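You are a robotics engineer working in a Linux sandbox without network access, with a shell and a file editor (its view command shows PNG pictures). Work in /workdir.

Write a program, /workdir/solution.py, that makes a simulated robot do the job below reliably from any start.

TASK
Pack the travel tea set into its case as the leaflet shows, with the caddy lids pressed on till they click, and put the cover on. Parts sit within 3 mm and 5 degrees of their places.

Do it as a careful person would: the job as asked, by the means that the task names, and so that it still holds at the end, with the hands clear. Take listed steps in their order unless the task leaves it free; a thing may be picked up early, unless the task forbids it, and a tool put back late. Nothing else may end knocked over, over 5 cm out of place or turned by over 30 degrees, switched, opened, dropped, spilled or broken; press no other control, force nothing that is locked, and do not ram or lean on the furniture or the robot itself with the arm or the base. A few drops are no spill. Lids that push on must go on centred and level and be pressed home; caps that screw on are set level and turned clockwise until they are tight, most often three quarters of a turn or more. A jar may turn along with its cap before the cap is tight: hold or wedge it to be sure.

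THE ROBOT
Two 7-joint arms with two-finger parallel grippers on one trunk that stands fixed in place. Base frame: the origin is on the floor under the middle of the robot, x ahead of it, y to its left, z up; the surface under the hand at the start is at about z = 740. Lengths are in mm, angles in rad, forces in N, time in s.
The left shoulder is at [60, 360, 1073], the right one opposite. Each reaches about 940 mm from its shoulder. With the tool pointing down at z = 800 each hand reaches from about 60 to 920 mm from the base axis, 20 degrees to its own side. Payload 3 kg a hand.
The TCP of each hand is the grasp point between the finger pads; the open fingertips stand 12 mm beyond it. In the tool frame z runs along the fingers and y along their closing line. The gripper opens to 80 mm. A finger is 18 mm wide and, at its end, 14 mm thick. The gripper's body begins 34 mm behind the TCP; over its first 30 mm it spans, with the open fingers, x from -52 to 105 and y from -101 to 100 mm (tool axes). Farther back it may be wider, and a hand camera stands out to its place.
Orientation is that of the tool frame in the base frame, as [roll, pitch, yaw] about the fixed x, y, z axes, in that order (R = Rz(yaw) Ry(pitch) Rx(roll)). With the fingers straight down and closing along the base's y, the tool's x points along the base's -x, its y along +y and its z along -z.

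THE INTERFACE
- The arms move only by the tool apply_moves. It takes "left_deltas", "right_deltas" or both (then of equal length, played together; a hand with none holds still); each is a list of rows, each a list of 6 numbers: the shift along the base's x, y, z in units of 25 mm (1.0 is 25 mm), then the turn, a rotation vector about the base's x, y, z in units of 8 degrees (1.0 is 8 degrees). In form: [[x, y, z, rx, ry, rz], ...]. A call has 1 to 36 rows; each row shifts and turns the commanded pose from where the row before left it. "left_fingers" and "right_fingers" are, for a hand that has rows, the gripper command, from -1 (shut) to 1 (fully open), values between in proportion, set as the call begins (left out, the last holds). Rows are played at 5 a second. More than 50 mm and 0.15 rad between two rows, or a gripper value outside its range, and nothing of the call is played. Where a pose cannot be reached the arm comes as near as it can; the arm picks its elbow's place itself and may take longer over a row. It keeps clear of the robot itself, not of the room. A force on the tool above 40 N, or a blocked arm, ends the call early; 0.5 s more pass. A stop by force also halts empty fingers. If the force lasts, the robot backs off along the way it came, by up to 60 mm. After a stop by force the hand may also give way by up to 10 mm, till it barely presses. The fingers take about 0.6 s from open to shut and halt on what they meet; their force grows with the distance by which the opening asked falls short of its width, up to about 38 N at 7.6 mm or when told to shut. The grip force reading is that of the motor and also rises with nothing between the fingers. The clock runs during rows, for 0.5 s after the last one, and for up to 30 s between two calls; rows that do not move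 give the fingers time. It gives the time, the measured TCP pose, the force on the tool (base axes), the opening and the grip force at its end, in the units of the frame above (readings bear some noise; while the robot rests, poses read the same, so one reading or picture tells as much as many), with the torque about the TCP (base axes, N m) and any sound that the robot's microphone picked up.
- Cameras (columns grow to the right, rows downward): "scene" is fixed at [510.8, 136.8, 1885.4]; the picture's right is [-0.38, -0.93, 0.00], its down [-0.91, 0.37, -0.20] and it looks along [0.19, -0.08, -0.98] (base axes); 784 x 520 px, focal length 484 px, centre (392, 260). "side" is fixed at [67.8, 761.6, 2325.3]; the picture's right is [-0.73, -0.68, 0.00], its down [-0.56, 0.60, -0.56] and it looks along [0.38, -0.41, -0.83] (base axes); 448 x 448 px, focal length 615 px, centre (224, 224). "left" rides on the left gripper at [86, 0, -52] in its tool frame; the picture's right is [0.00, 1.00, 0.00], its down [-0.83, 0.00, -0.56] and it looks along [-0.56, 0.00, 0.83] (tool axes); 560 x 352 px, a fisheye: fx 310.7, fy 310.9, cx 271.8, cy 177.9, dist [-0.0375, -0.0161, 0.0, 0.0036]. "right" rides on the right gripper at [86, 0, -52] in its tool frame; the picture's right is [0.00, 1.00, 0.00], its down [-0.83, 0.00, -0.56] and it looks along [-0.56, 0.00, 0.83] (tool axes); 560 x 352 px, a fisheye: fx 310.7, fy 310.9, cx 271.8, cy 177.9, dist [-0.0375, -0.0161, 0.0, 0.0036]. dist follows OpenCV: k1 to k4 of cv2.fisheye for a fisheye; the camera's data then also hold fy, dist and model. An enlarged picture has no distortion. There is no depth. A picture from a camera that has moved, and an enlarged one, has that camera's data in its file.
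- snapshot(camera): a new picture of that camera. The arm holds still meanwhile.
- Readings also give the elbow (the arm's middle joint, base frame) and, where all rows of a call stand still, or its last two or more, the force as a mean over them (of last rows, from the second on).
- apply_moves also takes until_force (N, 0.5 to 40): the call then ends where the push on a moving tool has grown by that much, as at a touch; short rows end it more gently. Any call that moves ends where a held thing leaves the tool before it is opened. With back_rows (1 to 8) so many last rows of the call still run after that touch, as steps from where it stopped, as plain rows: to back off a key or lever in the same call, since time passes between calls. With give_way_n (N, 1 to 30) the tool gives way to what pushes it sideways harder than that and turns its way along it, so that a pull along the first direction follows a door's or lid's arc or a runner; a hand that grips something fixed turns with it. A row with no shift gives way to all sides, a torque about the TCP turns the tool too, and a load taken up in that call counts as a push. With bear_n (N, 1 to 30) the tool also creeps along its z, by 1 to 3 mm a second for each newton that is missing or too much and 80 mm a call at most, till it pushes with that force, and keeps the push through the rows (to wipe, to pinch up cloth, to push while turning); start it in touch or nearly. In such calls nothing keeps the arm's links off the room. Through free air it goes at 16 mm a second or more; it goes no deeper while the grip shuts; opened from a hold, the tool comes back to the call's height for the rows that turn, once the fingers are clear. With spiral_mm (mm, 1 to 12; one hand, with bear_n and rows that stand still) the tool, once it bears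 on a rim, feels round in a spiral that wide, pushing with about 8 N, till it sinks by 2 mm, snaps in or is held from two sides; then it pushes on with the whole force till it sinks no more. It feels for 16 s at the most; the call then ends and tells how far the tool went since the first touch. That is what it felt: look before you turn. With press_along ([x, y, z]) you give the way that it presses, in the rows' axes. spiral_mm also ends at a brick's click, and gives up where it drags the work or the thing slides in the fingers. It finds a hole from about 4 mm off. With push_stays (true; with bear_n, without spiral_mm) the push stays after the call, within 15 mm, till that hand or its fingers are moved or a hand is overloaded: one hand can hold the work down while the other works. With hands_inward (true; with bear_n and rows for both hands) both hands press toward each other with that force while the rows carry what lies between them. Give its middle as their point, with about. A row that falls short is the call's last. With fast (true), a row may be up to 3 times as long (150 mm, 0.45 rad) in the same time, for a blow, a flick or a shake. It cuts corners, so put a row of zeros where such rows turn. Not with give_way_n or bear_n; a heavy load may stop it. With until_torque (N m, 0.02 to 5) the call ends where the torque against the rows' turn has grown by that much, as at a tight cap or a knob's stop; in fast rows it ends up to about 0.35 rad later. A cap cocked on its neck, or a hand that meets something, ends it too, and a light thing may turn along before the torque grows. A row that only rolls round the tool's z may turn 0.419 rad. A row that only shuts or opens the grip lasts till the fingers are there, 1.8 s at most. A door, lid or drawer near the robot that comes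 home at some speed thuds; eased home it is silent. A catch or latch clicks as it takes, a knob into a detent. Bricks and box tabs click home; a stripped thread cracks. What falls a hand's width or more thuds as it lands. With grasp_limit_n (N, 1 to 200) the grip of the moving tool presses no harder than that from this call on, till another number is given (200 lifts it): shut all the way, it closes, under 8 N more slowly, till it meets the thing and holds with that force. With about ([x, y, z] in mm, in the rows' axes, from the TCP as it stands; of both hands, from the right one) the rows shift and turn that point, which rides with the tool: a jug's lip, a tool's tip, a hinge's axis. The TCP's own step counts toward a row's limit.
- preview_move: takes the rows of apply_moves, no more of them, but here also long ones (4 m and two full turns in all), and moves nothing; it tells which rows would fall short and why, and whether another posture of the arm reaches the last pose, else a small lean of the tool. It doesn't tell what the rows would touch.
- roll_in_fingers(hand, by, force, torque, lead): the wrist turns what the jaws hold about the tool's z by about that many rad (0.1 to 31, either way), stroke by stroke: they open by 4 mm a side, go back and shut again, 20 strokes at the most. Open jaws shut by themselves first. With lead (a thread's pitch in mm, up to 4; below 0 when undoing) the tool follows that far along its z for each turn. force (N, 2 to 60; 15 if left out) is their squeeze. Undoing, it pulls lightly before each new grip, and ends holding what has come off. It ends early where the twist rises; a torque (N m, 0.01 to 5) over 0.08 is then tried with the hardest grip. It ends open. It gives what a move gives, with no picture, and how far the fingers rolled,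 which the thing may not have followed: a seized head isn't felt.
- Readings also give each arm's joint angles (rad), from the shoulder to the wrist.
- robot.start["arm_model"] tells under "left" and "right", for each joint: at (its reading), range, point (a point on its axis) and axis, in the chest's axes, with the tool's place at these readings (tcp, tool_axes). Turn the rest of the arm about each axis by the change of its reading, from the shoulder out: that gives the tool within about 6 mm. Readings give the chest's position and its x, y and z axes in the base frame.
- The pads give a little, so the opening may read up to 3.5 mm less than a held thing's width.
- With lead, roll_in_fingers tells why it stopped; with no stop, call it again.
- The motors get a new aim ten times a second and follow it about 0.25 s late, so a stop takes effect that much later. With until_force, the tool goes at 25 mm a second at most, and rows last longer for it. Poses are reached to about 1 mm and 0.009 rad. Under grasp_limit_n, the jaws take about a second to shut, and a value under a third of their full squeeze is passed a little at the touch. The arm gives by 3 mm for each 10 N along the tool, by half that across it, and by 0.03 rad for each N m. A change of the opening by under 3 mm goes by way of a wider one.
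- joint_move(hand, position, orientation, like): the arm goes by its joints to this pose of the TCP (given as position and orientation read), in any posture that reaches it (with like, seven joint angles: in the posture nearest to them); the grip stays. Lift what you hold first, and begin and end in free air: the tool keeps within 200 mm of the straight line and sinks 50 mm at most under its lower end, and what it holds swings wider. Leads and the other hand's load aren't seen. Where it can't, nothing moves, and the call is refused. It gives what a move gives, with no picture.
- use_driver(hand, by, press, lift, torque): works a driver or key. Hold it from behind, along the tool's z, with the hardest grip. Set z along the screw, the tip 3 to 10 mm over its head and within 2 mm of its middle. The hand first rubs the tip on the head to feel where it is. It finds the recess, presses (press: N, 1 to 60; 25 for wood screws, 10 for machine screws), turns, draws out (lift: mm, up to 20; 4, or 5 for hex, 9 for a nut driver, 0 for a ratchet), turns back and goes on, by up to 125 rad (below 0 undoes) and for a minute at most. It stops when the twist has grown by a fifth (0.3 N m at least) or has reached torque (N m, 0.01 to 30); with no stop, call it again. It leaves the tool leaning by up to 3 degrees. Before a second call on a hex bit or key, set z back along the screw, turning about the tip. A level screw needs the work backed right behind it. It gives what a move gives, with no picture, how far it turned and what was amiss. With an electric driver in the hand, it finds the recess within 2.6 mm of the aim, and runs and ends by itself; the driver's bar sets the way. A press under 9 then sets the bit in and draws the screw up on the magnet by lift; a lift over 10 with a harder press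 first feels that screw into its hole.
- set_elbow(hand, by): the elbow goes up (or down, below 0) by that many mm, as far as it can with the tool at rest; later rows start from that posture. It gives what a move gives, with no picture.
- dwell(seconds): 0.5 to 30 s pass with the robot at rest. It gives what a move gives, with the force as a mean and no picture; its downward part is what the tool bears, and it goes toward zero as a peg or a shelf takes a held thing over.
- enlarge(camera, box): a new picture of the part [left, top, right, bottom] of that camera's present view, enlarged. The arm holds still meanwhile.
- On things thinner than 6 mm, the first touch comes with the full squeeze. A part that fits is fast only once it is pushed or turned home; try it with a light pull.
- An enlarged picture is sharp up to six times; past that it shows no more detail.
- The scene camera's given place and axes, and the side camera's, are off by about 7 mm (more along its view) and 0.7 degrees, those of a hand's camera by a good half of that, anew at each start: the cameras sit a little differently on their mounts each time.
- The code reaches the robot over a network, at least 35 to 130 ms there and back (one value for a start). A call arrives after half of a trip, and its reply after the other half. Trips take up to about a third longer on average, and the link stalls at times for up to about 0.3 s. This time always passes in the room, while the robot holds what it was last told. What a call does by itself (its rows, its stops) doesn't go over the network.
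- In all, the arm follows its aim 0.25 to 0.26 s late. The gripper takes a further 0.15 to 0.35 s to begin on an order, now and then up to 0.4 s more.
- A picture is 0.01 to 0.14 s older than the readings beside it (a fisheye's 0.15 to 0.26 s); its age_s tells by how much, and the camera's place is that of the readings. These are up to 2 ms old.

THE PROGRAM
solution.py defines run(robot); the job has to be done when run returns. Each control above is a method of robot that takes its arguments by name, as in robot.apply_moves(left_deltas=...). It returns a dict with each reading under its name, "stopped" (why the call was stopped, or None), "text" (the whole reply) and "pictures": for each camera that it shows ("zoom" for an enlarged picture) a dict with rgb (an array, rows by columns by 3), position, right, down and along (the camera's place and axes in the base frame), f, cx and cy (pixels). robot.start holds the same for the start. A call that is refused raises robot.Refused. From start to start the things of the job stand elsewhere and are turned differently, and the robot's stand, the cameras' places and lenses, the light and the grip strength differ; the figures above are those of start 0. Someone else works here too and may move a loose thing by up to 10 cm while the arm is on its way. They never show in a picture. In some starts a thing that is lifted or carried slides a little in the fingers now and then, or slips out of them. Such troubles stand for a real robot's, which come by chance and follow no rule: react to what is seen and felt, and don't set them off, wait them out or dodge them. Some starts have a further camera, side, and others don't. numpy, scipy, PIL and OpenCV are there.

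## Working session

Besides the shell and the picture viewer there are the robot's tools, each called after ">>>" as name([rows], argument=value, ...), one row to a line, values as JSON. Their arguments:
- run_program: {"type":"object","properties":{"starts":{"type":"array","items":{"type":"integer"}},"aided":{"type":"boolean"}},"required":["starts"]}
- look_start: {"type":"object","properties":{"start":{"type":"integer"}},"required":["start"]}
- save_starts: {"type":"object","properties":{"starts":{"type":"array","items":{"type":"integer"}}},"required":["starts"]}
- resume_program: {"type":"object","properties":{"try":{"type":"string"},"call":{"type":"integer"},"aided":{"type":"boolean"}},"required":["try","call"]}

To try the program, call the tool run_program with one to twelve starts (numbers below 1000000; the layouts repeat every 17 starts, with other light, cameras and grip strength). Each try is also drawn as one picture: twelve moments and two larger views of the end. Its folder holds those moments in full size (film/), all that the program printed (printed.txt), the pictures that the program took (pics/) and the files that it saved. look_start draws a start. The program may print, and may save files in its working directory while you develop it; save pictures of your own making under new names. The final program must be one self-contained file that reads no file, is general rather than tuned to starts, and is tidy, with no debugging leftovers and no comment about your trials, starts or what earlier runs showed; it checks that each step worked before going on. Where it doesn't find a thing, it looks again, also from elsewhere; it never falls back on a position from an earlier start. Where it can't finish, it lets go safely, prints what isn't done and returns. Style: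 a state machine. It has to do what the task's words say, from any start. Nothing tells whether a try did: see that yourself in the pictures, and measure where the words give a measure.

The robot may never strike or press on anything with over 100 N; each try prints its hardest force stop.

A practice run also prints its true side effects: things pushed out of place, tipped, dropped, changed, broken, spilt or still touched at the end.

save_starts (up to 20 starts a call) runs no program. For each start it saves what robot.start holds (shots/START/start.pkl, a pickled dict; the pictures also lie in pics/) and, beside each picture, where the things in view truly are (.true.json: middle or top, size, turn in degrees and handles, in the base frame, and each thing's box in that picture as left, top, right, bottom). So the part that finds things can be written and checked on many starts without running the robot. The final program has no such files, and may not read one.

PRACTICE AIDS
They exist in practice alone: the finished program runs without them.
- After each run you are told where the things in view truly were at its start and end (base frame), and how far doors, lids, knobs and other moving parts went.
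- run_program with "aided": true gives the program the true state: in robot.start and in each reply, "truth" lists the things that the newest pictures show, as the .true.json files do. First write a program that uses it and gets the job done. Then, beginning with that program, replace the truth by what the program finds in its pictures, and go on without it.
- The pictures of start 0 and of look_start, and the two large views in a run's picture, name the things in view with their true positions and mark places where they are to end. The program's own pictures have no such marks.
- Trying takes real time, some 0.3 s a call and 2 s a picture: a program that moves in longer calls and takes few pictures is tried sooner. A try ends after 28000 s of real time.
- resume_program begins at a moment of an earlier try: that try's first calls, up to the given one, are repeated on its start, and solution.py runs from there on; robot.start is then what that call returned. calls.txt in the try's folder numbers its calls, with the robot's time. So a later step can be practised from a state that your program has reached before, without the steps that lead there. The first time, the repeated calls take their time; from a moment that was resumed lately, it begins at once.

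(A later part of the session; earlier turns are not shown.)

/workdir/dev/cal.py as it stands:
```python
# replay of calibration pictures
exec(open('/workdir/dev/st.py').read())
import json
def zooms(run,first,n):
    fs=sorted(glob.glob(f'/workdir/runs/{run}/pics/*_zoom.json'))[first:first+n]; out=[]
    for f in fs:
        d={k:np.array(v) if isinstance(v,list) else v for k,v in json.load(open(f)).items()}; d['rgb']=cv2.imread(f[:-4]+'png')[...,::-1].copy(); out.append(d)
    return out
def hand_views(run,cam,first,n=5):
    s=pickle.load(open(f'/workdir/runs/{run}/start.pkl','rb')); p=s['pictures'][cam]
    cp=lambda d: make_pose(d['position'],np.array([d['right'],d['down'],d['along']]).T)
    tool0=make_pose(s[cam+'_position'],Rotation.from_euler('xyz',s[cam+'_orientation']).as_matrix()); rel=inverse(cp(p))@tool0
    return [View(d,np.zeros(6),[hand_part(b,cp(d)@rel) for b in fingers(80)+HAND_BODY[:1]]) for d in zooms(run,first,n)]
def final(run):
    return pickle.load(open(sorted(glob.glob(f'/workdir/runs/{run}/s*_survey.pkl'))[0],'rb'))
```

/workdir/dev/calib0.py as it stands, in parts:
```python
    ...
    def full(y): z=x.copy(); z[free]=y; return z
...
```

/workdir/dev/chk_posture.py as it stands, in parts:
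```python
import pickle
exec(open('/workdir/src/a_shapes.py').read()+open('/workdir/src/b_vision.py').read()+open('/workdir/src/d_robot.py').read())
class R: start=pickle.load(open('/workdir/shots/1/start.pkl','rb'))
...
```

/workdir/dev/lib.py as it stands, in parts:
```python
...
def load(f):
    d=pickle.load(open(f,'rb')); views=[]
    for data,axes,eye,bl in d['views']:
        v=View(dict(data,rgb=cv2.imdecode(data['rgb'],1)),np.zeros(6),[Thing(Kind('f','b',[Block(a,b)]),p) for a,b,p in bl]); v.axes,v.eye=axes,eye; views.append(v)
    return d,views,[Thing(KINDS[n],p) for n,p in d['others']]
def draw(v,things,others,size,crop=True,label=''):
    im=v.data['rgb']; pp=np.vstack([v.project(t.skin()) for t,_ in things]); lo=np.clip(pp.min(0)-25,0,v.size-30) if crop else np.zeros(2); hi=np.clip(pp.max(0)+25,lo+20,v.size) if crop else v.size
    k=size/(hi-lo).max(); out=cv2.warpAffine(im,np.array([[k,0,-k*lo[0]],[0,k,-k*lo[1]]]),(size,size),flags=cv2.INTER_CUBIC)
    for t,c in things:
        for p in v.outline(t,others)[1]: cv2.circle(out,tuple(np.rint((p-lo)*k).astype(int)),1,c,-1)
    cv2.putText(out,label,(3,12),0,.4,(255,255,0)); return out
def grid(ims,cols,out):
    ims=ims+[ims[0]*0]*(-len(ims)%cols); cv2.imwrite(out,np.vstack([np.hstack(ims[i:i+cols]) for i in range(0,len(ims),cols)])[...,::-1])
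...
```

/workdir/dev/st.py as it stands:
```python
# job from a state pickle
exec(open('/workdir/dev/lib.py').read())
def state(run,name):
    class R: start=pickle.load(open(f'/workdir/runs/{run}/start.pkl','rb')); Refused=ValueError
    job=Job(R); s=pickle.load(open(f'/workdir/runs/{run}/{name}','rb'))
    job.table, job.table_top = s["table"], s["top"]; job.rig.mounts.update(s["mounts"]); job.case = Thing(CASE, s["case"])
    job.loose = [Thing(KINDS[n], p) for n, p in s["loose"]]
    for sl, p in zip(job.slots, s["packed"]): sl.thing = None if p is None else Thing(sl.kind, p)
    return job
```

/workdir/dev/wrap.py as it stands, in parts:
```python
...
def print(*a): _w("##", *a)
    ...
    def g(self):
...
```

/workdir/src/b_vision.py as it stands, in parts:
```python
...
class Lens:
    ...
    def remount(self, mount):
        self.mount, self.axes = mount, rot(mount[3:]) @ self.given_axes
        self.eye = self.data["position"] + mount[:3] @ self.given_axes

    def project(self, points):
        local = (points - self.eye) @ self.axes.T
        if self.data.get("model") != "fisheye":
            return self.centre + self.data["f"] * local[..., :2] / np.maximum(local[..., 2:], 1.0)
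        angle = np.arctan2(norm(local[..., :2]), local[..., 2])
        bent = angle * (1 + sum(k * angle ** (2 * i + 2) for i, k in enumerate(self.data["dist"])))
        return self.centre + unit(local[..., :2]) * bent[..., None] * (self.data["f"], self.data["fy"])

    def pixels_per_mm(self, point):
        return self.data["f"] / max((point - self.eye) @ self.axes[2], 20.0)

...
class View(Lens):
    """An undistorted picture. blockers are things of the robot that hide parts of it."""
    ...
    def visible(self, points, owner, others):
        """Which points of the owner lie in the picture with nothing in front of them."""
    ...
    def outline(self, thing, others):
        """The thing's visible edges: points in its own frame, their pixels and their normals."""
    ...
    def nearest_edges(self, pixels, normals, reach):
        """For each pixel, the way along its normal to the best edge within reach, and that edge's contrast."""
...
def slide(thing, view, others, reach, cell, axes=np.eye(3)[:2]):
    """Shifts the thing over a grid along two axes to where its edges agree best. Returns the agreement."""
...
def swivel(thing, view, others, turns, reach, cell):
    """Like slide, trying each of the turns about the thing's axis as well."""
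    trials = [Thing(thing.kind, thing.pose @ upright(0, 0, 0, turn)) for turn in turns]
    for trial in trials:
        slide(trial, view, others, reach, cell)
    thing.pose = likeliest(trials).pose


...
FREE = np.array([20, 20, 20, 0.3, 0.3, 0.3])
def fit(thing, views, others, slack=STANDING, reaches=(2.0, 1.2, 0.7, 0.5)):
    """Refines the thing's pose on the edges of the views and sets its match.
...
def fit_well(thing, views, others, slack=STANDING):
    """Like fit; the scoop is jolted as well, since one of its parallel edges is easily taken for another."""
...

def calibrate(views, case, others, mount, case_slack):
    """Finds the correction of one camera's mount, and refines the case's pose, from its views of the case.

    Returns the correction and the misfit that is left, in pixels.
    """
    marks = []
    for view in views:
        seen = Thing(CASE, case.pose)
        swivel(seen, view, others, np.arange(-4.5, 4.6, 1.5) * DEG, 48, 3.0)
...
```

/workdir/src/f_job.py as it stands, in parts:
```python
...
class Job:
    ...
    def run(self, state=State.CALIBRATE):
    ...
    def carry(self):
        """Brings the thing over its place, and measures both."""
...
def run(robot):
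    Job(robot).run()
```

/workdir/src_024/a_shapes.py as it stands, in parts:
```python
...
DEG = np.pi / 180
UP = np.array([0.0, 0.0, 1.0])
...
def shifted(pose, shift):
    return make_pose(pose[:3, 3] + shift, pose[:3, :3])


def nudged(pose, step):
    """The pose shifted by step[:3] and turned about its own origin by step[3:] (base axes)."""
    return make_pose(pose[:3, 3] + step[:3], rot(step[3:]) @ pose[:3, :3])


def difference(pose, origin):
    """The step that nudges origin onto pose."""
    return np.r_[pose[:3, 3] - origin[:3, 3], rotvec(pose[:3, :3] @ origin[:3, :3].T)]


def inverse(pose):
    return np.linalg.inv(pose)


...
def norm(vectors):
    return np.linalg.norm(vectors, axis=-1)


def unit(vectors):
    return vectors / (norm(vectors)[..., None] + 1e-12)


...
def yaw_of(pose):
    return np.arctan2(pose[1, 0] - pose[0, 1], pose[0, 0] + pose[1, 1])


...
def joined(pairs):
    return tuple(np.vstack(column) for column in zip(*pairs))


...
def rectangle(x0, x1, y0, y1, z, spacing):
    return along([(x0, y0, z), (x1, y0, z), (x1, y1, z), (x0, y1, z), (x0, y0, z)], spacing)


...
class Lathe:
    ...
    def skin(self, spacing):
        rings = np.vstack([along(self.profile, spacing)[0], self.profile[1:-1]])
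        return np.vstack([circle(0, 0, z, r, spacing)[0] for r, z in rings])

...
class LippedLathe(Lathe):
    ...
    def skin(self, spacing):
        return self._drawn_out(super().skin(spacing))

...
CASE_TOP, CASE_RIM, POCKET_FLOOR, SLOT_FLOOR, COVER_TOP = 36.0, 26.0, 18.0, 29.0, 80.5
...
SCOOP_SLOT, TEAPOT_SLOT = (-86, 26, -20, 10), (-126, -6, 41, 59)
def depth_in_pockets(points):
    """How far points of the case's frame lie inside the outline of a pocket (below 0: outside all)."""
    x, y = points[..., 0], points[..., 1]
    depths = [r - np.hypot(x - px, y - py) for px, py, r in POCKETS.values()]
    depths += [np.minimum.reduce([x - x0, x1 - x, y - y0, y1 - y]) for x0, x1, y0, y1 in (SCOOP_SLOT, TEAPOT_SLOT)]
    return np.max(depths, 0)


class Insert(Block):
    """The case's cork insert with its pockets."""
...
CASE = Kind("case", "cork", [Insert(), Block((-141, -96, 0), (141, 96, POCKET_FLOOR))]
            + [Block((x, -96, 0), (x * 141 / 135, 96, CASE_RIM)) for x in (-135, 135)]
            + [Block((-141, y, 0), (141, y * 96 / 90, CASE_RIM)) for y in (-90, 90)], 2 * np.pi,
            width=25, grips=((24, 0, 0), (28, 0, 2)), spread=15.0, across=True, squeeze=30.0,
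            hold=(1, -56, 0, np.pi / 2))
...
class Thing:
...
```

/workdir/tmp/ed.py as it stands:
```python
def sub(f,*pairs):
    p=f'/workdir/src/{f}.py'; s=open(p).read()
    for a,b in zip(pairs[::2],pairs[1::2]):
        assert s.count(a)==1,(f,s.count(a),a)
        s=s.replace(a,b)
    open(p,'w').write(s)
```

View /workdir/tmp/a.png

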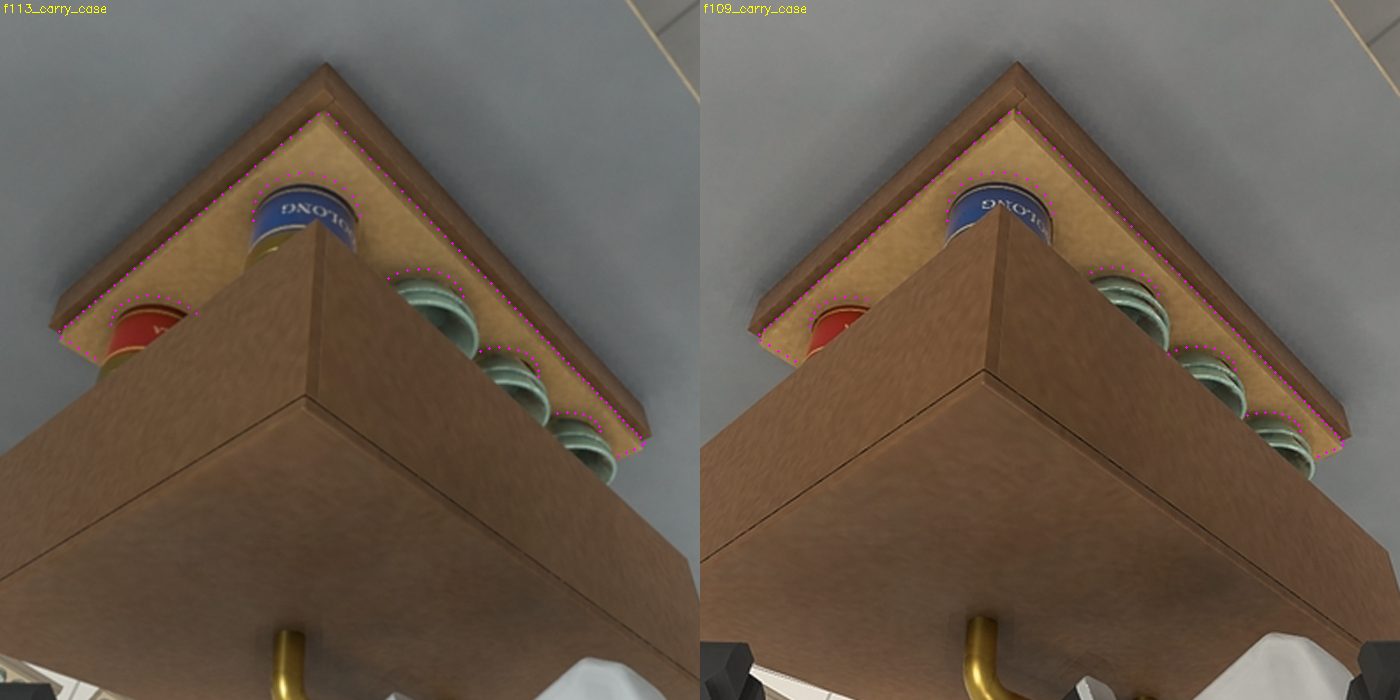

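```bash
cd /workdir && cat > tmp/r2.py <<'E'
exec(open('/workdir/dev/st.py').read())
# measure further edges of the case on well fitted views
cands={'corklow':(135,90,26),'rim':(141,96,26),'foot':(141,96,0),'corktop':(135,90,36)}
rows={k:[] for k in cands}
for f in sorted(glob.glob('/workdir/runs/025_start1[01][0-9]/f*_case.pkl')):
    if '102' in f or 'survey' in f: continue
    d,views,others=load(f)
    if len(others)<10 and 0: continue
    c=Thing(CASE,d['after'])
    for v in views:
        c=Thing(CASE,d['after']); m=fit(c,[v],others,FREE,(1.2,.7,.5))
        if m<.88 or c.edges_seen<200: continue
        for k,(a,b,z) in cands.items():
            pts,tan=rectangle(-a,a,-b,b,z,5.0); keep=v.visible(carry(c.pose,pts),c,others); pts,tan=pts[keep],tan[keep]
            if len(pts)<5: continue
            px=v.project(carry(c.pose,pts)); run=unit(v.project(carry(c.pose,pts+.2*tan))-px); n=run[:,::-1]*(-1,1)
            sc=v.pixels_per_mm(c.middle); way,con=v.nearest_edges(px,n,1.5*sc)
            isx=abs(tan[:,1])>.5
            dx=np.c_[np.sign(pts[:,0])*isx,0*isx,0*isx]; dy=np.c_[0*isx,np.sign(pts[:,1])*~isx,0*isx]
            J=np.stack([((v.project(carry(c.pose,pts+.1*e))-px)*n).sum(1)*10 for e in (dx,dy,UP)],1)
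            rows[k].append(np.c_[J/sc,way/sc,con])
for k,r in rows.items():
    r=np.vstack(r); g=r[:,4]>14; x=np.zeros(3)
    for _ in range(10):
        w=g/(1+((r[:,3]-r[:,:3]@x)/.3)**2); x=np.linalg.solve(r[:,:3].T*w@r[:,:3],r[:,:3].T*w@r[:,3])
    e=(r[:,3]-r[:,:3]@x)[g]
    print(k,len(r),g.mean().round(2),np.median(r[:,4]).round(),x+cands[k],np.percentile(abs(e),[50,75,90]))
E
python tmp/r2.py; python - <<'E'
import cv2,pickle
d=pickle.load(open('/workdir/runs/025_start110/f047_carry_case.pkl','rb')); a=cv2.imdecode(d['views'][0][0]['rgb'],1)
d=pickle.load(open('/workdir/runs/025_start108/f049_carry_case.pkl','rb')); b=cv2.imdecode(d['views'][0][0]['rgb'],1)
print(a.shape,b.shape)
h=600; cv2.imwrite('/workdir/tmp/a.png',cv2.hconcat([cv2.resize(x,(int(x.shape[1]*h/x.shape[0]),h)) for x in (a,b)])[...,::-1])
E
```

```text
corklow 5797 0.82 51.0 [134.57  89.38  25.38] [0.35 0.63 1.  ]
rim 8607 0.69 20.0 [140.65  95.89  26.19] [0.5  0.86 1.24]
foot 5730 0.55 15.0 [140.4   95.33  -0.24] [0.24 0.47 0.74]
corktop 13503 0.99 55.0 [135.    90.03  35.99] [0.08 0.16 0.3 ]
(560, 560, 3) (560, 560, 3)
```

View /workdir/tmp/a.png

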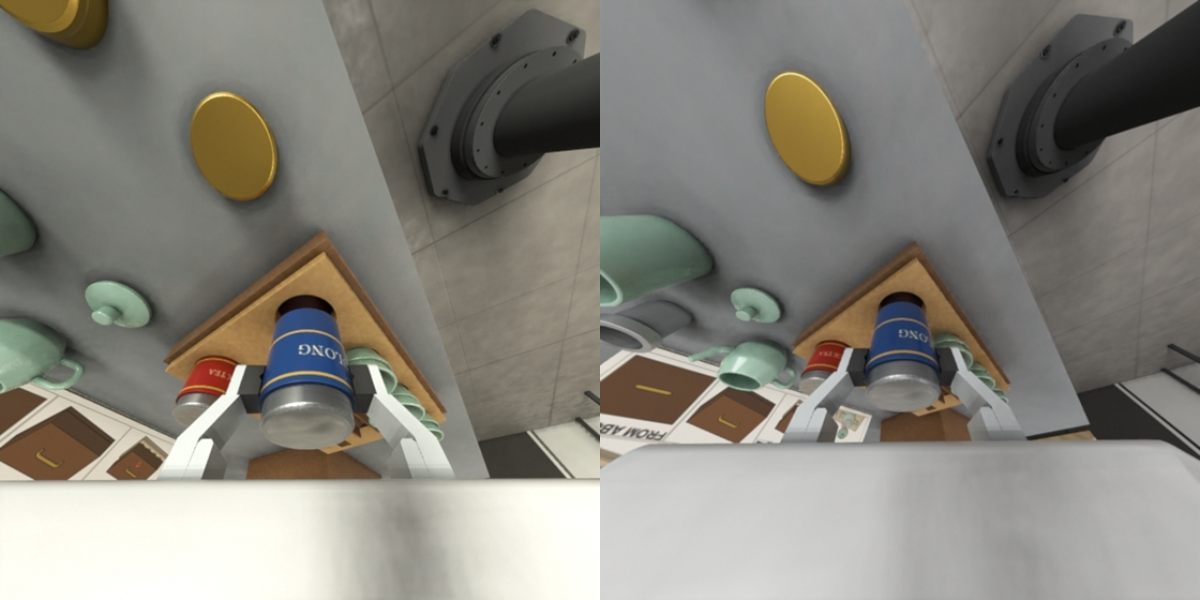

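```bash
cd /workdir && cp -r src src_025 && cd tmp && cat > e1.py <<'E'
from ed import sub
sub('a_shapes','''    def skin(self, spacing):
        points = super().skin(spacing)
        return points[depth_in_pockets(points) < 0]
''','''    def skin(self, spacing):
        points = super().skin(spacing)
        return points[depth_in_pockets(points) < 0]

    def edges(self, eye):
        """Those of its top; on the sides that face the eye, its lower edge and the foot of the case as well."""
        points, tangents = joined([rectangle(-135, 135, -90, 90, CASE_RIM, 5.0),
                                   rectangle(-140.6, 140.6, -95.6, 95.6, 0, 7.0)])
        facing = (np.cross(tangents, UP) * unit(eye - points)).sum(1) > 0.2
        return joined([self.lines, (points[facing], tangents[facing])])
''')
E
python e1.py; cd ..; cat > tmp/r1.py <<'E'
exec(open('/workdir/dev/st.py').read())
# all case refits of batch 025: error against the median pose of the run
import collections
for run in sorted(glob.glob('/workdir/runs/025_*')):
    fs=sorted(glob.glob(run+'/f*_case.pkl')); L=[load(f) for f in fs]
    if len(L)<9: continue
    ref=L[0][0]['after']; ref=nudged(ref,np.median([difference(d['after'],ref) for d,_,_ in L],0)); old=[];new=[]
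    for f,(d,views,others) in zip(fs,L):
        reach=d['args'][0] if d['args'] else 4.0
        near,far=Thing(CASE,d['pose']),Thing(CASE,d['pose'])
        slide(far,views[0],others,reach,max(.5,reach/8))
        a,b=fit_well(near,views,others),fit_well(far,views,others); best=near if a>b-.02 else far
        o,n=difference(d['after'],ref),difference(best.pose,ref); old.append(norm(o[:2])); new.append(norm(n[:2]))
        if max(old[-1],new[-1])>1.7: print('   ',f[26:],o[:2],'->',n[:2],round(a,2),round(b,2))
    print(run[14:],'old',np.mean(old).round(2),np.max(old).round(2),'new',np.mean(new).round(2),np.max(new).round(2))
E
python tmp/r1.py
```

```text
    /f109_carry_case.pkl [-3.64 -2.51] -> [0.5  0.63] 0.77 0.77
025_start100 old 0.98 4.43 new 0.87 1.59
    /f022_verify_case.pkl [0.25 1.76] -> [0.25 1.76] 0.72 0.71
    /f055_carry_case.pkl [-0.28 -2.45] -> [-0.05  0.21] 0.81 0.81
    /f113_carry_case.pkl [-3.63 -3.48] -> [ 0.66 -0.02] 0.66 0.66
    /f115_carry_case.pkl [-3.75 -3.3 ] -> [0.56 0.21] 0.45 0.7
    /f128_carry_case.pkl [-3.26 -3.29] -> [0.98 0.09] 0.66 0.66
    /f130_carry_case.pkl [-3.54 -3.03] -> [0.74 0.38] 0.44 0.68
    /f143_carry_case.pkl [-3.37 -3.36] -> [0.79 0.05] 0.67 0.67
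    /f145_carry_case.pkl [-3.56 -3.27] -> [0.63 0.22] 0.45 0.72
    /f158_carry_case.pkl [-3.53 -3.15] -> [0.75 0.22] 0.69 0.7
025_start101 old 1.1 5.03 new 0.49 1.78
    /f001_survey_case.pkl [1.46 1.61] -> [1.46 1.61] 0.97 0.97
    /f004_carry_case.pkl [1.33 1.3 ] -> [1.33 1.3 ] 0.5 0.47
    /f005_verify_case.pkl [ 2.13 -0.59] -> [ 2.13 -0.59] 0.46 0.48
    /f052_carry_case.pkl [-1.03 -2.32] -> [-1.01 -2.21] 0.63 0.55
    /f054_verify_case.pkl [ 0.11 -1.72] -> [0.17 1.  ] 0.51 0.57
    /f058_carry_case.pkl [-3.53 -3.86] -> [-3.44 -0.25] 0.5 0.58
    /f061_carry_case.pkl [-2.99 -3.91] -> [-2.95 -3.96] 0.58 0.54
    /f066_carry_case.pkl [-1.2  -2.06] -> [-1.17  0.82] 0.54 0.54
    /f101_verify_case.pkl [ 0.71 -1.64] -> [ 0.71 -1.64] 0.5 0.63
    /f105_carry_case.pkl [ 1.91 -0.17] -> [ 1.91 -0.17] 0.56 0.63
    /f113_verify_case.pkl [1.56 0.7 ] -> [1.56 0.7 ] 0.73 0.75
    /f117_carry_case.pkl [ 2.03 -0.33] -> [ 2.03 -0.33] 0.64 0.54
    /f119_verify_case.pkl [ 1.35 -1.5 ] -> [ 1.35 -1.5 ] 0.61 0.6
025_start102 old 1.3 5.23 new 1.16 4.94
    /f059_carry_case.pkl [ 0.46 -2.13] -> [ 0.46 -2.15] 0.81 0.87
025_start103 old 0.44 2.18 new 0.44 2.2
025_start104 old 0.39 0.88 new 0.39 1.0
025_start105 old 0.38 0.83 new 0.37 0.87
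025_start106 old 0.42 1.05 new 0.44 1.45
025_start107 old 0.52 1.4 new 0.51 1.46
    /f049_carry_case.pkl [-0.77 -2.8 ] -> [-0.52  0.36] 0.77 0.77
    /f054_carry_case.pkl [-0.73 -2.41] -> [-0.5   0.16] 0.78 0.78
025_start108 old 0.55 2.9 new 0.42 1.26
025_start110 old 0.34 0.82 new 0.32 0.82
    /f103_carry_case.pkl [-0.49 -0.53] -> [ 0.5  -2.34] 0.66 0.69
025_start111 old 0.44 1.38 new 0.47 2.39
```

```bash
cd /workdir && cat > tmp/r3.py <<'E'
exec(open('/workdir/dev/st.py').read())
ims=[]
for f in ('025_start111/f103_carry_case','025_start103/f059_carry_case'):
    d,views,others=load('runs/'+f+'.pkl')
    near,far=Thing(CASE,d['pose']),Thing(CASE,d['pose'])
    slide(far,views[0],others,4,.5)
    a,b=fit_well(near,views,others),fit_well(far,views,others); print(a,b,difference(near.pose,d['pose']),difference(far.pose,d['pose']))
    for t in (near,far): ims.append(draw(views[0],[(t,(255,0,255))],others,600))
grid(ims,2,'tmp/a.png')
E
python tmp/r3.py
```

```text
0.6554495692253113 0.6879556179046631 [ 0.47 -0.08 -0.    0.   -0.   -0.  ] [ 0.7  -1.88 -0.    0.   -0.   -0.  ]
0.8082736730575562 0.8700186610221863 [ 0.37 -0.02  0.   -0.    0.    0.  ] [ 0.42 -1.82  0.    0.   -0.    0.  ]
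```

View /workdir/tmp/a.png

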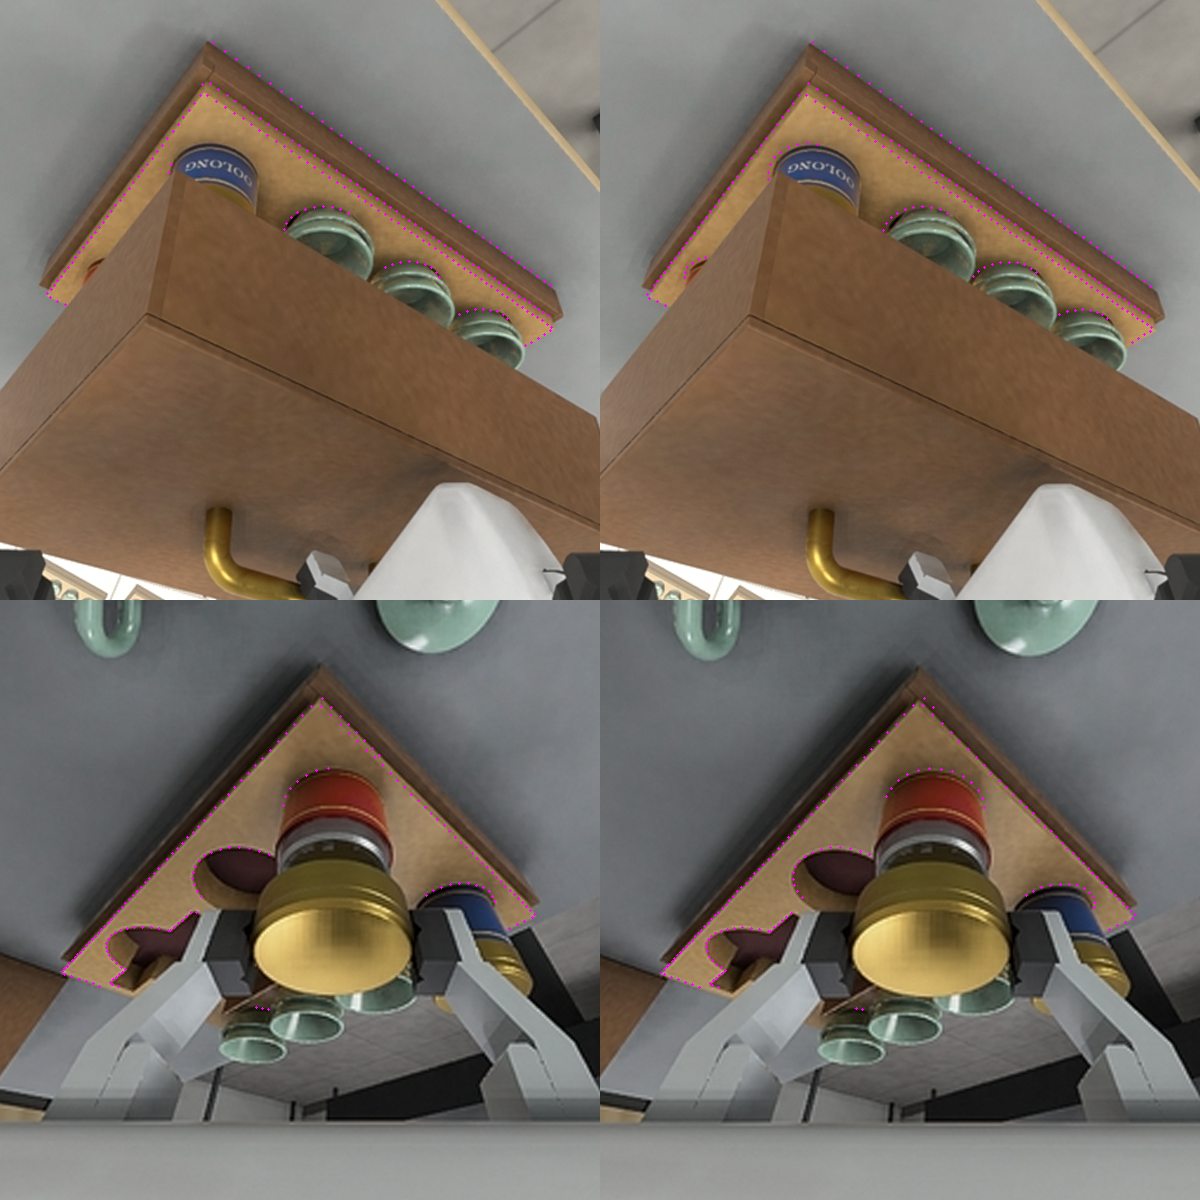

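```bash
cd /workdir/tmp && cat > e1.py <<'E'
from ed import sub
sub('a_shapes','''        """Those of its top; on the sides that face the eye, its lower edge and the foot of the case as well."""
        points, tangents = joined([rectangle(-135, 135, -90, 90, CASE_RIM, 5.0),
                                   rectangle(-140.6, 140.6, -95.6, 95.6, 0, 7.0)])
        facing = (np.cross(tangents, UP) * unit(eye - points)).sum(1) > 0.2
        return joined([self.lines, (points[facing], tangents[facing])])
''','''        """The pockets and the cork's outline; on sides that are well in view, its crease and the case's foot."""
        found = [self.lines]
        for x, y, z, least, most in ((135, 90, CASE_TOP, -1, 0), (135, 90, CASE_RIM, 0, 1),
                                     (135, 90, CASE_TOP, 0.35, 1), (140.6, 95.6, 0, 0.2, 1)):
            points, tangents = rectangle(-x, x, -y, y, z, 5.0)
            facing = (np.cross(tangents, UP) * unit(eye - points)).sum(1)
            keep = (least < facing) & (facing <= most)
            found.append((points[keep], tangents[keep]))
        return joined(found)
''','''(SCOOP_SLOT, TEAPOT_SLOT, (-135, 135, -90, 90))]''','''(SCOOP_SLOT, TEAPOT_SLOT)]''')
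E
python e1.py; cd ..; python tmp/r1.py | grep -v '^    /f.*102'
```

```text
    /f024_carry_case.pkl [-0.2   1.25] -> [ 1.11 -1.39] 0.93 0.93
    /f109_carry_case.pkl [-3.64 -2.51] -> [0.73 0.68] 0.88 0.88
025_start100 old 0.98 4.43 new 0.83 1.77
    /f022_verify_case.pkl [0.25 1.76] -> [0.25 1.76] 0.72 0.71
    /f027_carry_case.pkl [-0.56  1.31] -> [ 2.   -0.67] 0.79 0.81
    /f055_carry_case.pkl [-0.28 -2.45] -> [0.69 0.28] 0.94 0.94
    /f113_carry_case.pkl [-3.63 -3.48] -> [ 0.78 -0.01] 0.85 0.85
    /f115_carry_case.pkl [-3.75 -3.3 ] -> [0.75 0.22] 0.47 0.92
    /f128_carry_case.pkl [-3.26 -3.29] -> [1.13 0.1 ] 0.86 0.86
    /f130_carry_case.pkl [-3.54 -3.03] -> [0.88 0.39] 0.38 0.93
    /f143_carry_case.pkl [-3.37 -3.36] -> [0.97 0.06] 0.85 0.85
    /f145_carry_case.pkl [-3.56 -3.27] -> [0.81 0.21] 0.41 0.94
    /f158_carry_case.pkl [-3.53 -3.15] -> [0.92 0.25] 0.87 0.87
025_start101 old 1.1 5.03 new 0.59 2.11
    /f001_survey_case.pkl [1.46 1.61] -> [1.58 1.6 ] 0.92 0.92
    /f004_carry_case.pkl [1.33 1.3 ] -> [1.33 1.3 ] 0.5 0.47
    /f005_verify_case.pkl [ 2.13 -0.59] -> [ 2.13 -0.59] 0.46 0.48
    /f052_carry_case.pkl [-1.03 -2.32] -> [-0.66 -1.68] 0.59 0.56
    /f054_verify_case.pkl [ 0.11 -1.72] -> [0.26 1.13] 0.45 0.59
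    /f058_carry_case.pkl [-3.53 -3.86] -> [-0.57 -0.23] 0.81 0.81
    /f061_carry_case.pkl [-2.99 -3.91] -> [0.42 0.23] 0.45 0.89
    /f066_carry_case.pkl [-1.2  -2.06] -> [-1.17  0.93] 0.56 0.56
    /f101_verify_case.pkl [ 0.71 -1.64] -> [ 0.71 -1.64] 0.5 0.63
    /f105_carry_case.pkl [ 1.91 -0.17] -> [ 1.91 -0.17] 0.56 0.63
    /f113_verify_case.pkl [1.56 0.7 ] -> [1.3  0.69] 0.76 0.75
    /f117_carry_case.pkl [ 2.03 -0.33] -> [ 2.03 -0.33] 0.64 0.54
    /f119_verify_case.pkl [ 1.35 -1.5 ] -> [ 1.35 -1.5 ] 0.61 0.6
    /f132_carry_case.pkl [0.05 0.89] -> [1.02 1.39] 0.83 0.84
025_start102 old 1.3 5.23 new 0.92 2.25
    /f059_carry_case.pkl [ 0.46 -2.13] -> [-0.72 -0.1 ] 0.99 0.99
025_start103 old 0.44 2.18 new 0.37 0.92
025_start104 old 0.39 0.88 new 0.36 1.04
025_start105 old 0.38 0.83 new 0.46 1.27
025_start106 old 0.42 1.05 new 0.43 1.18
025_start107 old 0.52 1.4 new 0.49 1.17
    /f049_carry_case.pkl [-0.77 -2.8 ] -> [0.28 0.28] 0.91 0.91
    /f054_carry_case.pkl [-0.73 -2.41] -> [0.19 0.14] 0.93 0.93
025_start108 old 0.55 2.9 new 0.4 1.34
025_start110 old 0.34 0.82 new 0.35 0.91
025_start111 old 0.44 1.38 new 0.42 1.38
```

```bash
cd /workdir && cat > tmp/r3.py <<'E'
exec(open('/workdir/dev/st.py').read())
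ims=[]
for f in ('025_start100/f024_carry_case','025_start101/f027_carry_case'):
    d,views,others=load('runs/'+f+'.pkl')
    near,far=Thing(CASE,d['pose']),Thing(CASE,d['after'])
    a=fit_well(near,views,others); print(a,near.edges_seen,difference(near.pose,d['after'])*[1,1,1,57,57,57],carry(inverse(near.pose),views[0].eye))
    for t in (near,far): ims.append(draw(views[0],[(t,(255,0,255))],others,600))
grid(ims,2,'tmp/a.png')
E
python tmp/r3.py
```

```text
0.932933509349823 236 [ 1.31 -2.63 -0.    0.    0.    0.16] [-168.93 -109.14  143.24]
0.7912643551826477 224 [ 2.56 -1.98 -0.    0.    0.    0.61] [-165.51 -128.03  137.57]
```

View /workdir/tmp/a.png

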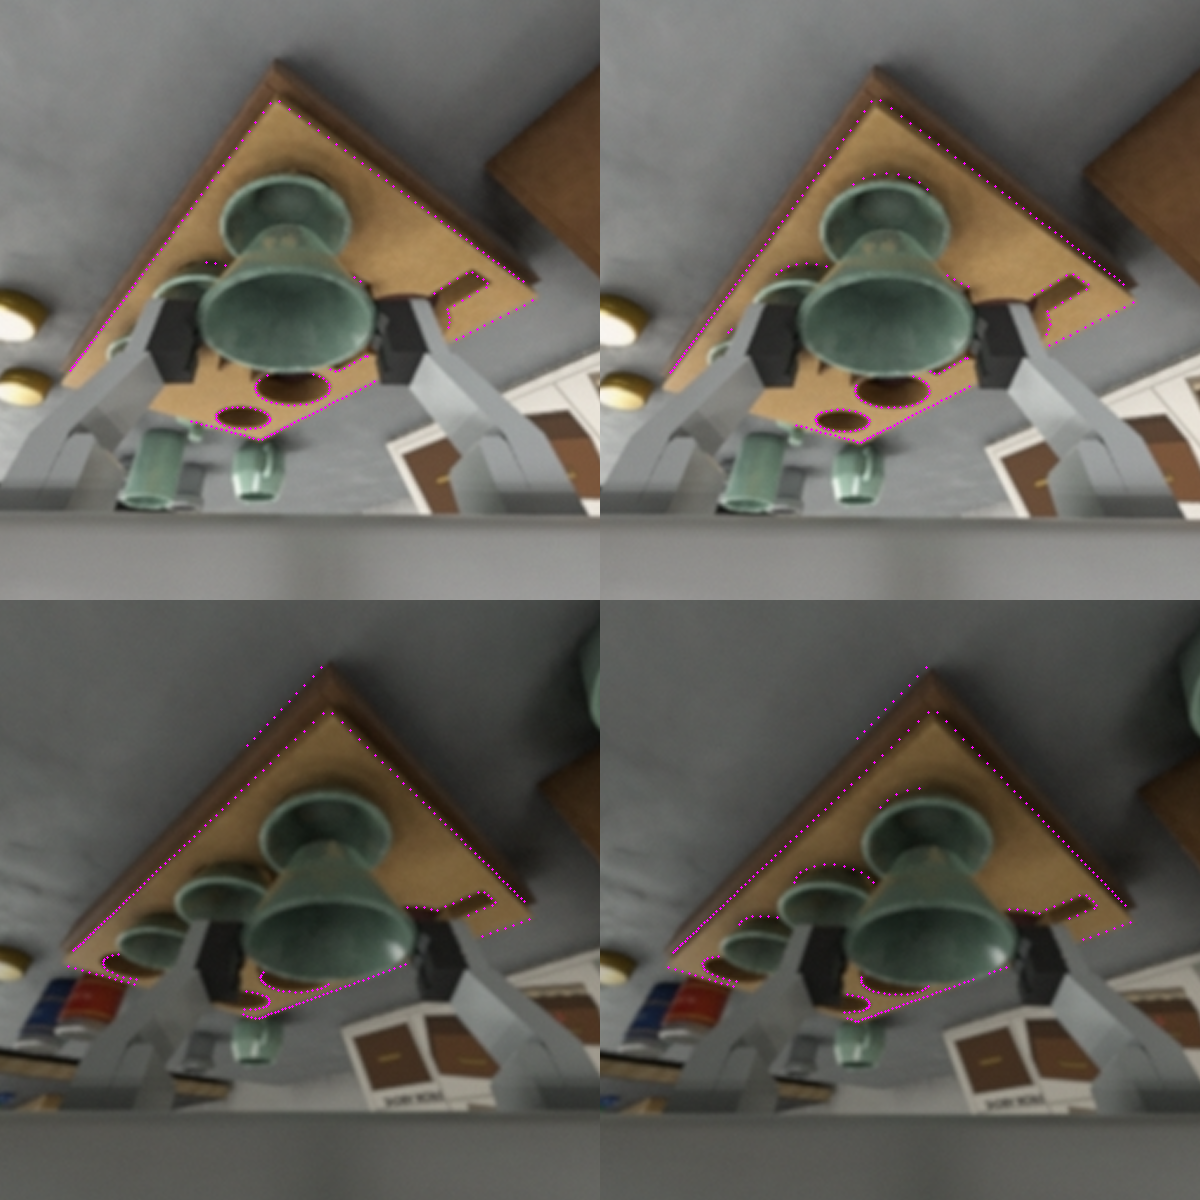

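```bash
cd /workdir && nproc && cat > tmp/r4.py <<'E'
exec(open('/workdir/dev/st.py').read())
from multiprocessing import Pool
V={'old':((135,90,36,-1,1),),
 'A':((135,90,36,-1,1),(135,90,26,.0,1),(140.6,95.6,0,.2,1)),
 'A2':((135,90,36,-1,1),(135,90,26,.2,1),(140.6,95.6,0,.05,1)),
 'B':((135,90,36,-1,.04),(135,90,36,.35,1),(135,90,26,.35,1),(140.6,95.6,0,.04,1)),
 'B2':((135,90,36,-1,.04),(135,90,36,.25,1),(135,90,26,.25,1),(140.6,95.6,0,.04,1)),
 'B3':((135,90,36,-1,.04),(135,90,36,.25,1),(135,90,26,.25,1)),
 'C':((135,90,36,-1,.04),(140.6,95.6,0,.04,1)),}
def setv(spec):
    def edges(self,eye):
        found=[self.lines]
        for x,y,z,least,most in spec:
            points,tangents=rectangle(-x,x,-y,y,z,5.0); facing=(np.cross(tangents,UP)*unit(eye-points)).sum(1); keep=(least<facing)&(facing<=most); found.append((points[keep],tangents[keep]))
        return joined(found)
    Insert.edges=edges
def one(run):
    cv2.setNumThreads(1); rng=np.random.default_rng(1)
    fs=sorted(glob.glob(run+'/f*_case.pkl')); L=[load(f) for f in fs]; out={}
    ref=L[0][0]['after']; ref=nudged(ref,np.median([difference(d['after'],ref) for d,_,_ in L],0))
    starts=[nudged(ref,np.r_[rng.normal(0,.6,2),0,0,0,rng.normal(0,.003)]) for _ in L]
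    for k,spec in V.items():
        setv(spec)
        for sl in (20,.3):
            e=[]
            for (d,views,others),st in zip(L,starts):
                near,far=Thing(CASE,st),Thing(CASE,st); slide(far,views[0],others,4,.5); s=np.array([sl,sl,.001,1e-5,1e-5,sl/100])
                a,b=fit(near,views,others,s),fit(far,views,others,s)
                e.append([norm(difference(t.pose,ref)[:2]) for t in (near,near if a>b-.02 else far,near if a>b-.1 else far)]+[a])
            out[k,sl]=e
    return out
runs=[r for r in sorted(glob.glob('/workdir/runs/025_*')) if r[-3:] not in('102','109')]
with Pool(4) as p: R=p.map(one,runs)
for k in R[0]:
    e=np.vstack([r[k] for r in R]); print(k,len(e),'mean',e.mean(0),'>1.5',(e[:,:3]>1.5).sum(0),'max',e.max(0)[:3],'minmatch',e[:,3].min().round(2))
E
time OMP_NUM_THREADS=1 OPENBLAS_NUM_THREADS=1 python tmp/r4.py
```

```text
2
Still running in the background as job /tmp/bash_jobs.1000/5880f6340d0e (pid 29318).
```

```bash
cat /tmp/bash_jobs.1000/5880f6340d0e/stdout /tmp/bash_jobs.1000/5880f6340d0e/stderr
```

```text
2
('old', 20) 374 mean [0.48 0.58 0.55 0.87] >1.5 [ 2 14  9] max [2.1  5.02 5.02] minmatch 0.42
('old', 0.3) 374 mean [0.43 0.58 0.52 0.86] >1.5 [ 1 16 10] max [1.65 5.64 5.02] minmatch 0.41
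('A', 20) 374 mean [0.43 0.43 0.43 0.83] >1.5 [2 2 2] max [2.08 1.77 2.08] minmatch 0.52
('A', 0.3) 374 mean [0.4  0.41 0.41 0.83] >1.5 [2 3 3] max [1.87 1.87 1.87] minmatch 0.47
('A2', 20) 374 mean [0.46 0.46 0.46 0.85] >1.5 [2 3 2] max [1.77 1.77 1.77] minmatch 0.52
('A2', 0.3) 374 mean [0.43 0.43 0.43 0.85] >1.5 [2 2 3] max [1.65 1.65 1.65] minmatch 0.47
('B', 20) 374 mean [0.45 0.45 0.45 0.86] >1.5 [2 3 2] max [1.77 1.77 1.77] minmatch 0.52
('B', 0.3) 374 mean [0.41 0.42 0.42 0.86] >1.5 [1 2 2] max [1.65 1.65 1.65] minmatch 0.47
('B2', 20) 374 mean [0.44 0.44 0.44 0.86] >1.5 [2 3 2] max [1.77 1.77 1.77] minmatch 0.52
('B2', 0.3) 374 mean [0.4  0.41 0.41 0.86] >1.5 [2 3 3] max [1.65 1.65 1.65] minmatch 0.47
('B3', 20) 374 mean [0.43 0.43 0.43 0.88] >1.5 [1 2 1] max [1.77 1.77 1.77] minmatch 0.52
('B3', 0.3) 374 mean [0.39 0.4  0.4  0.88] >1.5 [1 2 2] max [1.65 1.65 1.65] minmatch 0.47
('C', 20) 374 mean [0.46 0.46 0.45 0.87] >1.5 [3 4 3] max [1.89 1.89 1.89] minmatch 0.52
('C', 0.3) 374 mean [0.42 0.43 0.42 0.86] >1.5 [3 4 4] max [1.79 1.79 1.79] minmatch 0.47

real	12m46.397s
user	24m50.575s
sys	0m6.811s
```

```bash
cd /workdir/tmp && cat > e1.py <<'E'
from ed import sub
sub('a_shapes','''        """The pockets and the cork's outline; on sides that are well in view, its crease and the case's foot."""
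        found = [self.lines]
        for x, y, z, least, most in ((135, 90, CASE_TOP, -1, 0), (135, 90, CASE_RIM, 0, 1),
                                     (135, 90, CASE_TOP, 0.35, 1), (140.6, 95.6, 0, 0.2, 1)):
            points, tangents = rectangle(-x, x, -y, y, z, 5.0)
            facing = (np.cross(tangents, UP) * unit(eye - points)).sum(1)
            keep = (least < facing) & (facing <= most)
            found.append((points[keep], tangents[keep]))
        return joined(found)
''','''        """The pockets and the cork's sides, but for a side so aslant that its two edges cannot be told apart."""
        points, tangents = rectangle(-135, 135, -90, 90, CASE_TOP, 5.0)
        facing = (np.cross(tangents, UP) * unit(eye - points)).sum(1)
        upper, lower = (facing < 0.04) | (facing > 0.25), facing > 0.25
        return joined([self.lines, (points[upper], tangents[upper]),
                       (points[lower] - UP * (CASE_TOP - CASE_RIM), tangents[lower])])
''')
s=open('../src/b_vision.py').read(); i=s.index('def calibrate(')
s=s[:i]+'''def sighting(case, view):
    """The case as one view shows it, however far off the camera's mount is."""
    trials = [Thing(CASE, shifted(case.pose, depth * view.axes[2])) for depth in (-9, 0, 9)]
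    for trial in trials:
        swivel(trial, view, [], np.arange(-4.5, 4.6, 1.5) * DEG, 48, 3.0)
        fit(trial, [view], [], FREE, (5, 3, 2, 1.2, 0.8, 0.8))
    return max(trials, key=lambda trial: trial.match)


def calibrate(views, case, case_slack):
    """Refines the case's pose and returns the correction of a camera's mount; None if the views do not agree."""
    slack, guess = np.r_[5, 5, 5, np.full(3, 0.5 * DEG), case_slack], np.zeros(12)
    sightings = [sighting(case, view) for view in views]

    def misses(x):
        pose, found = nudged(case.pose, x[6:] * slack[6:]), []
        for view, points, pixels, normals in marks:
            view.remount(x[:6] * slack[:6])
            found.append(((view.project(carry(pose, points)) - pixels) * normals).sum(1))
        return found

    for reach in (1.5, 4.0, 2.0, 1.5):
        marks, counts = [], []
        for view, seen in zip(views, sightings):
            points, pixels, normals = view.outline(seen, [])
            way, contrast = view.nearest_edges(pixels, normals, reach)
            good = (contrast > 2 * View.FAINT) & (abs(way) < 0.7 * reach)
            marks.append((view, points[good], (pixels + way[:, None] * normals)[good], normals[good]))
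            counts.append(len(points) + 1)
        guess = least_squares(lambda x: np.concatenate([*misses(x), 0.7 * x]), guess, loss="soft_l1").x
        shares = [(abs(left) < 1).sum() / count for left, count in zip(misses(guess), counts)]
        sightings = [Thing(CASE, nudged(case.pose, guess[6:] * slack[6:]))] * len(views)
    if min(shares) < 0.55 or norm(guess[:6]) > 7:
        return None
    case.pose = sightings[0].pose
    return guess[:6] * slack[:6]
'''
open('../src/b_vision.py','w').write(s)
E
python e1.py; cd ..; cat > tmp/c1.py <<'E'
exec(open('/workdir/dev/cal.py').read().replace("exec(open('/workdir/dev/st.py').read())","") if 0 else open('/workdir/dev/cal.py').read())
src=open('/workdir/src/b_vision.py').read(); exec(src[src.index('def calibrate('):].replace("    if min(shares)","    print('   shares',np.array(shares),norm(guess[:6]).round(1))\n    if min(shares)"))
for run,cam,first in [('025_start102','right',5),('025_start102','right',15),('025_start102','left',0),('025_start107','right',5),('025_start107','left',0),('025_start100','left',0),('025_start100','right',5),('025_start104','left',0),('025_start104','right',5)]:
    s=final(run); views=hand_views(run,cam,first); c=Thing(CASE,nudged(s['case'],np.array([12,-9,0,0,0,.03]))); t=time.time()
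    m=calibrate(views,c,[30,30,1e-6,1e-6,1e-6,.1]); k=[1,1,1,57.3,57.3,57.3]
    print(run,cam,m*k if m is not None else None,'was',s['mounts'][cam]*k,difference(c.pose,s['case'])[[0,1,5]]*[1,1,57],round(time.time()-t,1))
E
python tmp/c1.py
```

```text
   shares [0.98 1.   1.   1.   1.  ] 2.1
025_start102 right [ 0.27 -1.25 -9.16  0.08  0.44 -0.09] was [-1.2  -2.16 -8.08  0.28  0.14 -0.09] [ 0.23  0.12 -0.14] 12.5
   shares [0.99 1.   1.   1.   1.  ] 2.1
025_start102 right [ 0.36 -1.28 -9.07  0.12  0.48 -0.12] was [-1.2  -2.16 -8.08  0.28  0.14 -0.09] [ 0.13  0.18 -0.17] 11.2
   shares [0.96 0.96 0.99 1.   1.  ] 1.4
025_start102 left [ 2.46 -2.83  1.47 -0.19  0.55 -0.12] was [ 2.62 -2.1   1.79 -0.35  0.57 -0.15] [-0.34  0.3  -0.31] 10.0
   shares [1. 1. 1. 1. 1.] 2.3
025_start107 right [ 0.44 -0.99 11.47  0.05  0.1  -0.07] was [ 0.76 -0.96 11.65  0.1   0.21 -0.24] [ 0.1  -0.18  0.16] 10.8
   shares [0.99 1.   1.   1.   1.  ] 1.3
025_start107 left [-4.24  3.46  2.19  0.07 -0.19  0.08] was [-4.22  3.41  2.38  0.1  -0.19  0.04] [-0.19  0.03 -0.09] 10.4
   shares [0.98 0.91 0.99 1.   0.99] 1.4
025_start100 left [ 0.79 -2.82  4.47 -0.14  0.42  0.03] was [ 0.51 -2.64  4.64 -0.17  0.36  0.09] [-0.47  0.33 -0.33] 10.5
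   shares [1. 1. 1. 1. 1.] 1.9
025_start100 right [ 1.93  2.97 -6.51 -0.33 -0.46  0.14] was [ 1.04  2.46 -5.98 -0.22 -0.65  0.29] [ 0.05  0.08 -0.24] 10.6
   shares [1.   1.   0.98 1.   1.  ] 0.7
025_start104 left [-0.73  2.46  1.57  0.13 -0.08 -0.05] was [-0.67  2.48  1.57  0.13 -0.07 -0.06] [-0.43  0.2  -0.06] 10.9
   shares [1. 1. 1. 1. 1.] 1.6
025_start104 right [ 2.59 -2.1   7.24  0.09  0.14  0.05] was [ 2.76 -1.96  7.33  0.07  0.18  0.  ] [0.06 0.   0.05] 11.7
```

>>> save_starts(starts=[100,102,104,107])

```text
shots/100: start.pkl, pics/000_scene.true.json, pics/000_right.true.json, pics/000_left.true.json, pics/000_side.true.json
shots/102: start.pkl, pics/000_scene.true.json, pics/000_right.true.json, pics/000_left.true.json, pics/000_side.true.json
shots/104: start.pkl, pics/000_scene.true.json, pics/000_right.true.json, pics/000_left.true.json, pics/000_side.true.json
shots/107: start.pkl, pics/000_scene.true.json, pics/000_right.true.json, pics/000_left.true.json, pics/000_side.true.json
```

```bash
cd /workdir && cat > tmp/c2.py <<'E'
exec(open('/workdir/dev/cal.py').read())
for n in (100,102,104,107):
    t=json.load(open(sorted(glob.glob(f'/workdir/shots/{n}/pics/*scene.true.json'))[0])); t=t if isinstance(t,list) else t.get('things',t)
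    print(n,[x for x in t if 'tea case' in x['name']]); s=final(f'025_start{n}'); print('   old',s['case'][:3,3],yaw_of(s['case'])/DEG)
E
python tmp/c2.py
```

```text
100 [{'name': 'tea case', 'centre': [787.0, -63.0, 758.0], 'size': [282.0, 192.0, 36.0], 'yaw': -93.0, 'tilt': 0, 'foot_top_z': [740.0, 776.0], 'box': [332, 165, 470, 292]}]
   old [787.28 -63.92 740.25] -93.15459175873256
102 [{'name': 'tea case', 'centre': [787.0, -55.0, 758.0], 'size': [282.0, 192.0, 36.0], 'yaw': -91.0, 'tilt': 0, 'foot_top_z': [740.0, 776.0], 'box': [325, 165, 486, 290]}]
   old [786.79 -55.82 740.15] -90.71560472475146
104 [{'name': 'tea case', 'centre': [770.0, -52.0, 758.0], 'size': [282.0, 192.0, 36.0], 'yaw': -88.0, 'tilt': 0, 'foot_top_z': [740.0, 776.0], 'box': [338, 172, 495, 300]}]
   old [770.84 -52.14 740.15] -88.31438698229923
107 [{'name': 'tea case', 'centre': [771.0, -59.0, 758.0], 'size': [282.0, 192.0, 36.0], 'yaw': -82.0, 'tilt': 0, 'foot_top_z': [740.0, 776.0], 'box': [371, 206, 496, 314]}]
   old [770.72 -59.42 740.26] -82.04142739665836
```

```bash
cd /workdir/runs && grep -h -B1 -i "short" 02[1-5]_*/texts.txt | grep -v '^--$' | cut -c1-330 | head -70; grep -c -i short 02[1-5]_*/texts.txt | grep -v ':0'; cat 02[45]_*/texts.txt | grep -v '^---' | sed 's/[-0-9.]\+/N/g' | cut -c1-150 | sort | uniq -c | sort -rn | head -20
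```

```text
    239 stops so far: N, the hardest at N N
     84 stops so far: N
     84 hardest press of base, trunk or arm so far: N N
     81 stopped in row N (left hand): the force on the tool changed by as much as was asked; the commanded pose now lies on the row's line, as far along as th
     57 stopped in row N (right hand): the force on the tool changed by as much as was asked; the commanded pose now lies on the row's line, as far along as t
     22 heard: snap
      6 the right tool went since the first touch: [N, N, N]
      4 the right forearm leant on something, up to N N
      4 the left tool went since the first touch: [N, N, N]
      4 stopped in row N (right hand): it sank and bears again, or is held from two sides; the commanded pose is now the measured one
      2 stopped in row N (right hand): the arm was blocked (forearm on something outside); the commanded pose is now the measured one
      1 stopped in row N (right hand): the held thing left the tool; the commanded pose is now the measured one
      1 stopped in row N (right hand): the force on the tool passed its limit at N N (the readings are from after the stop); the commanded pose is now the mea
      1 stopped in row N (left hand): it sank and bears again, or is held from two sides; the commanded pose is now the measured one
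      1 heard: thud
```

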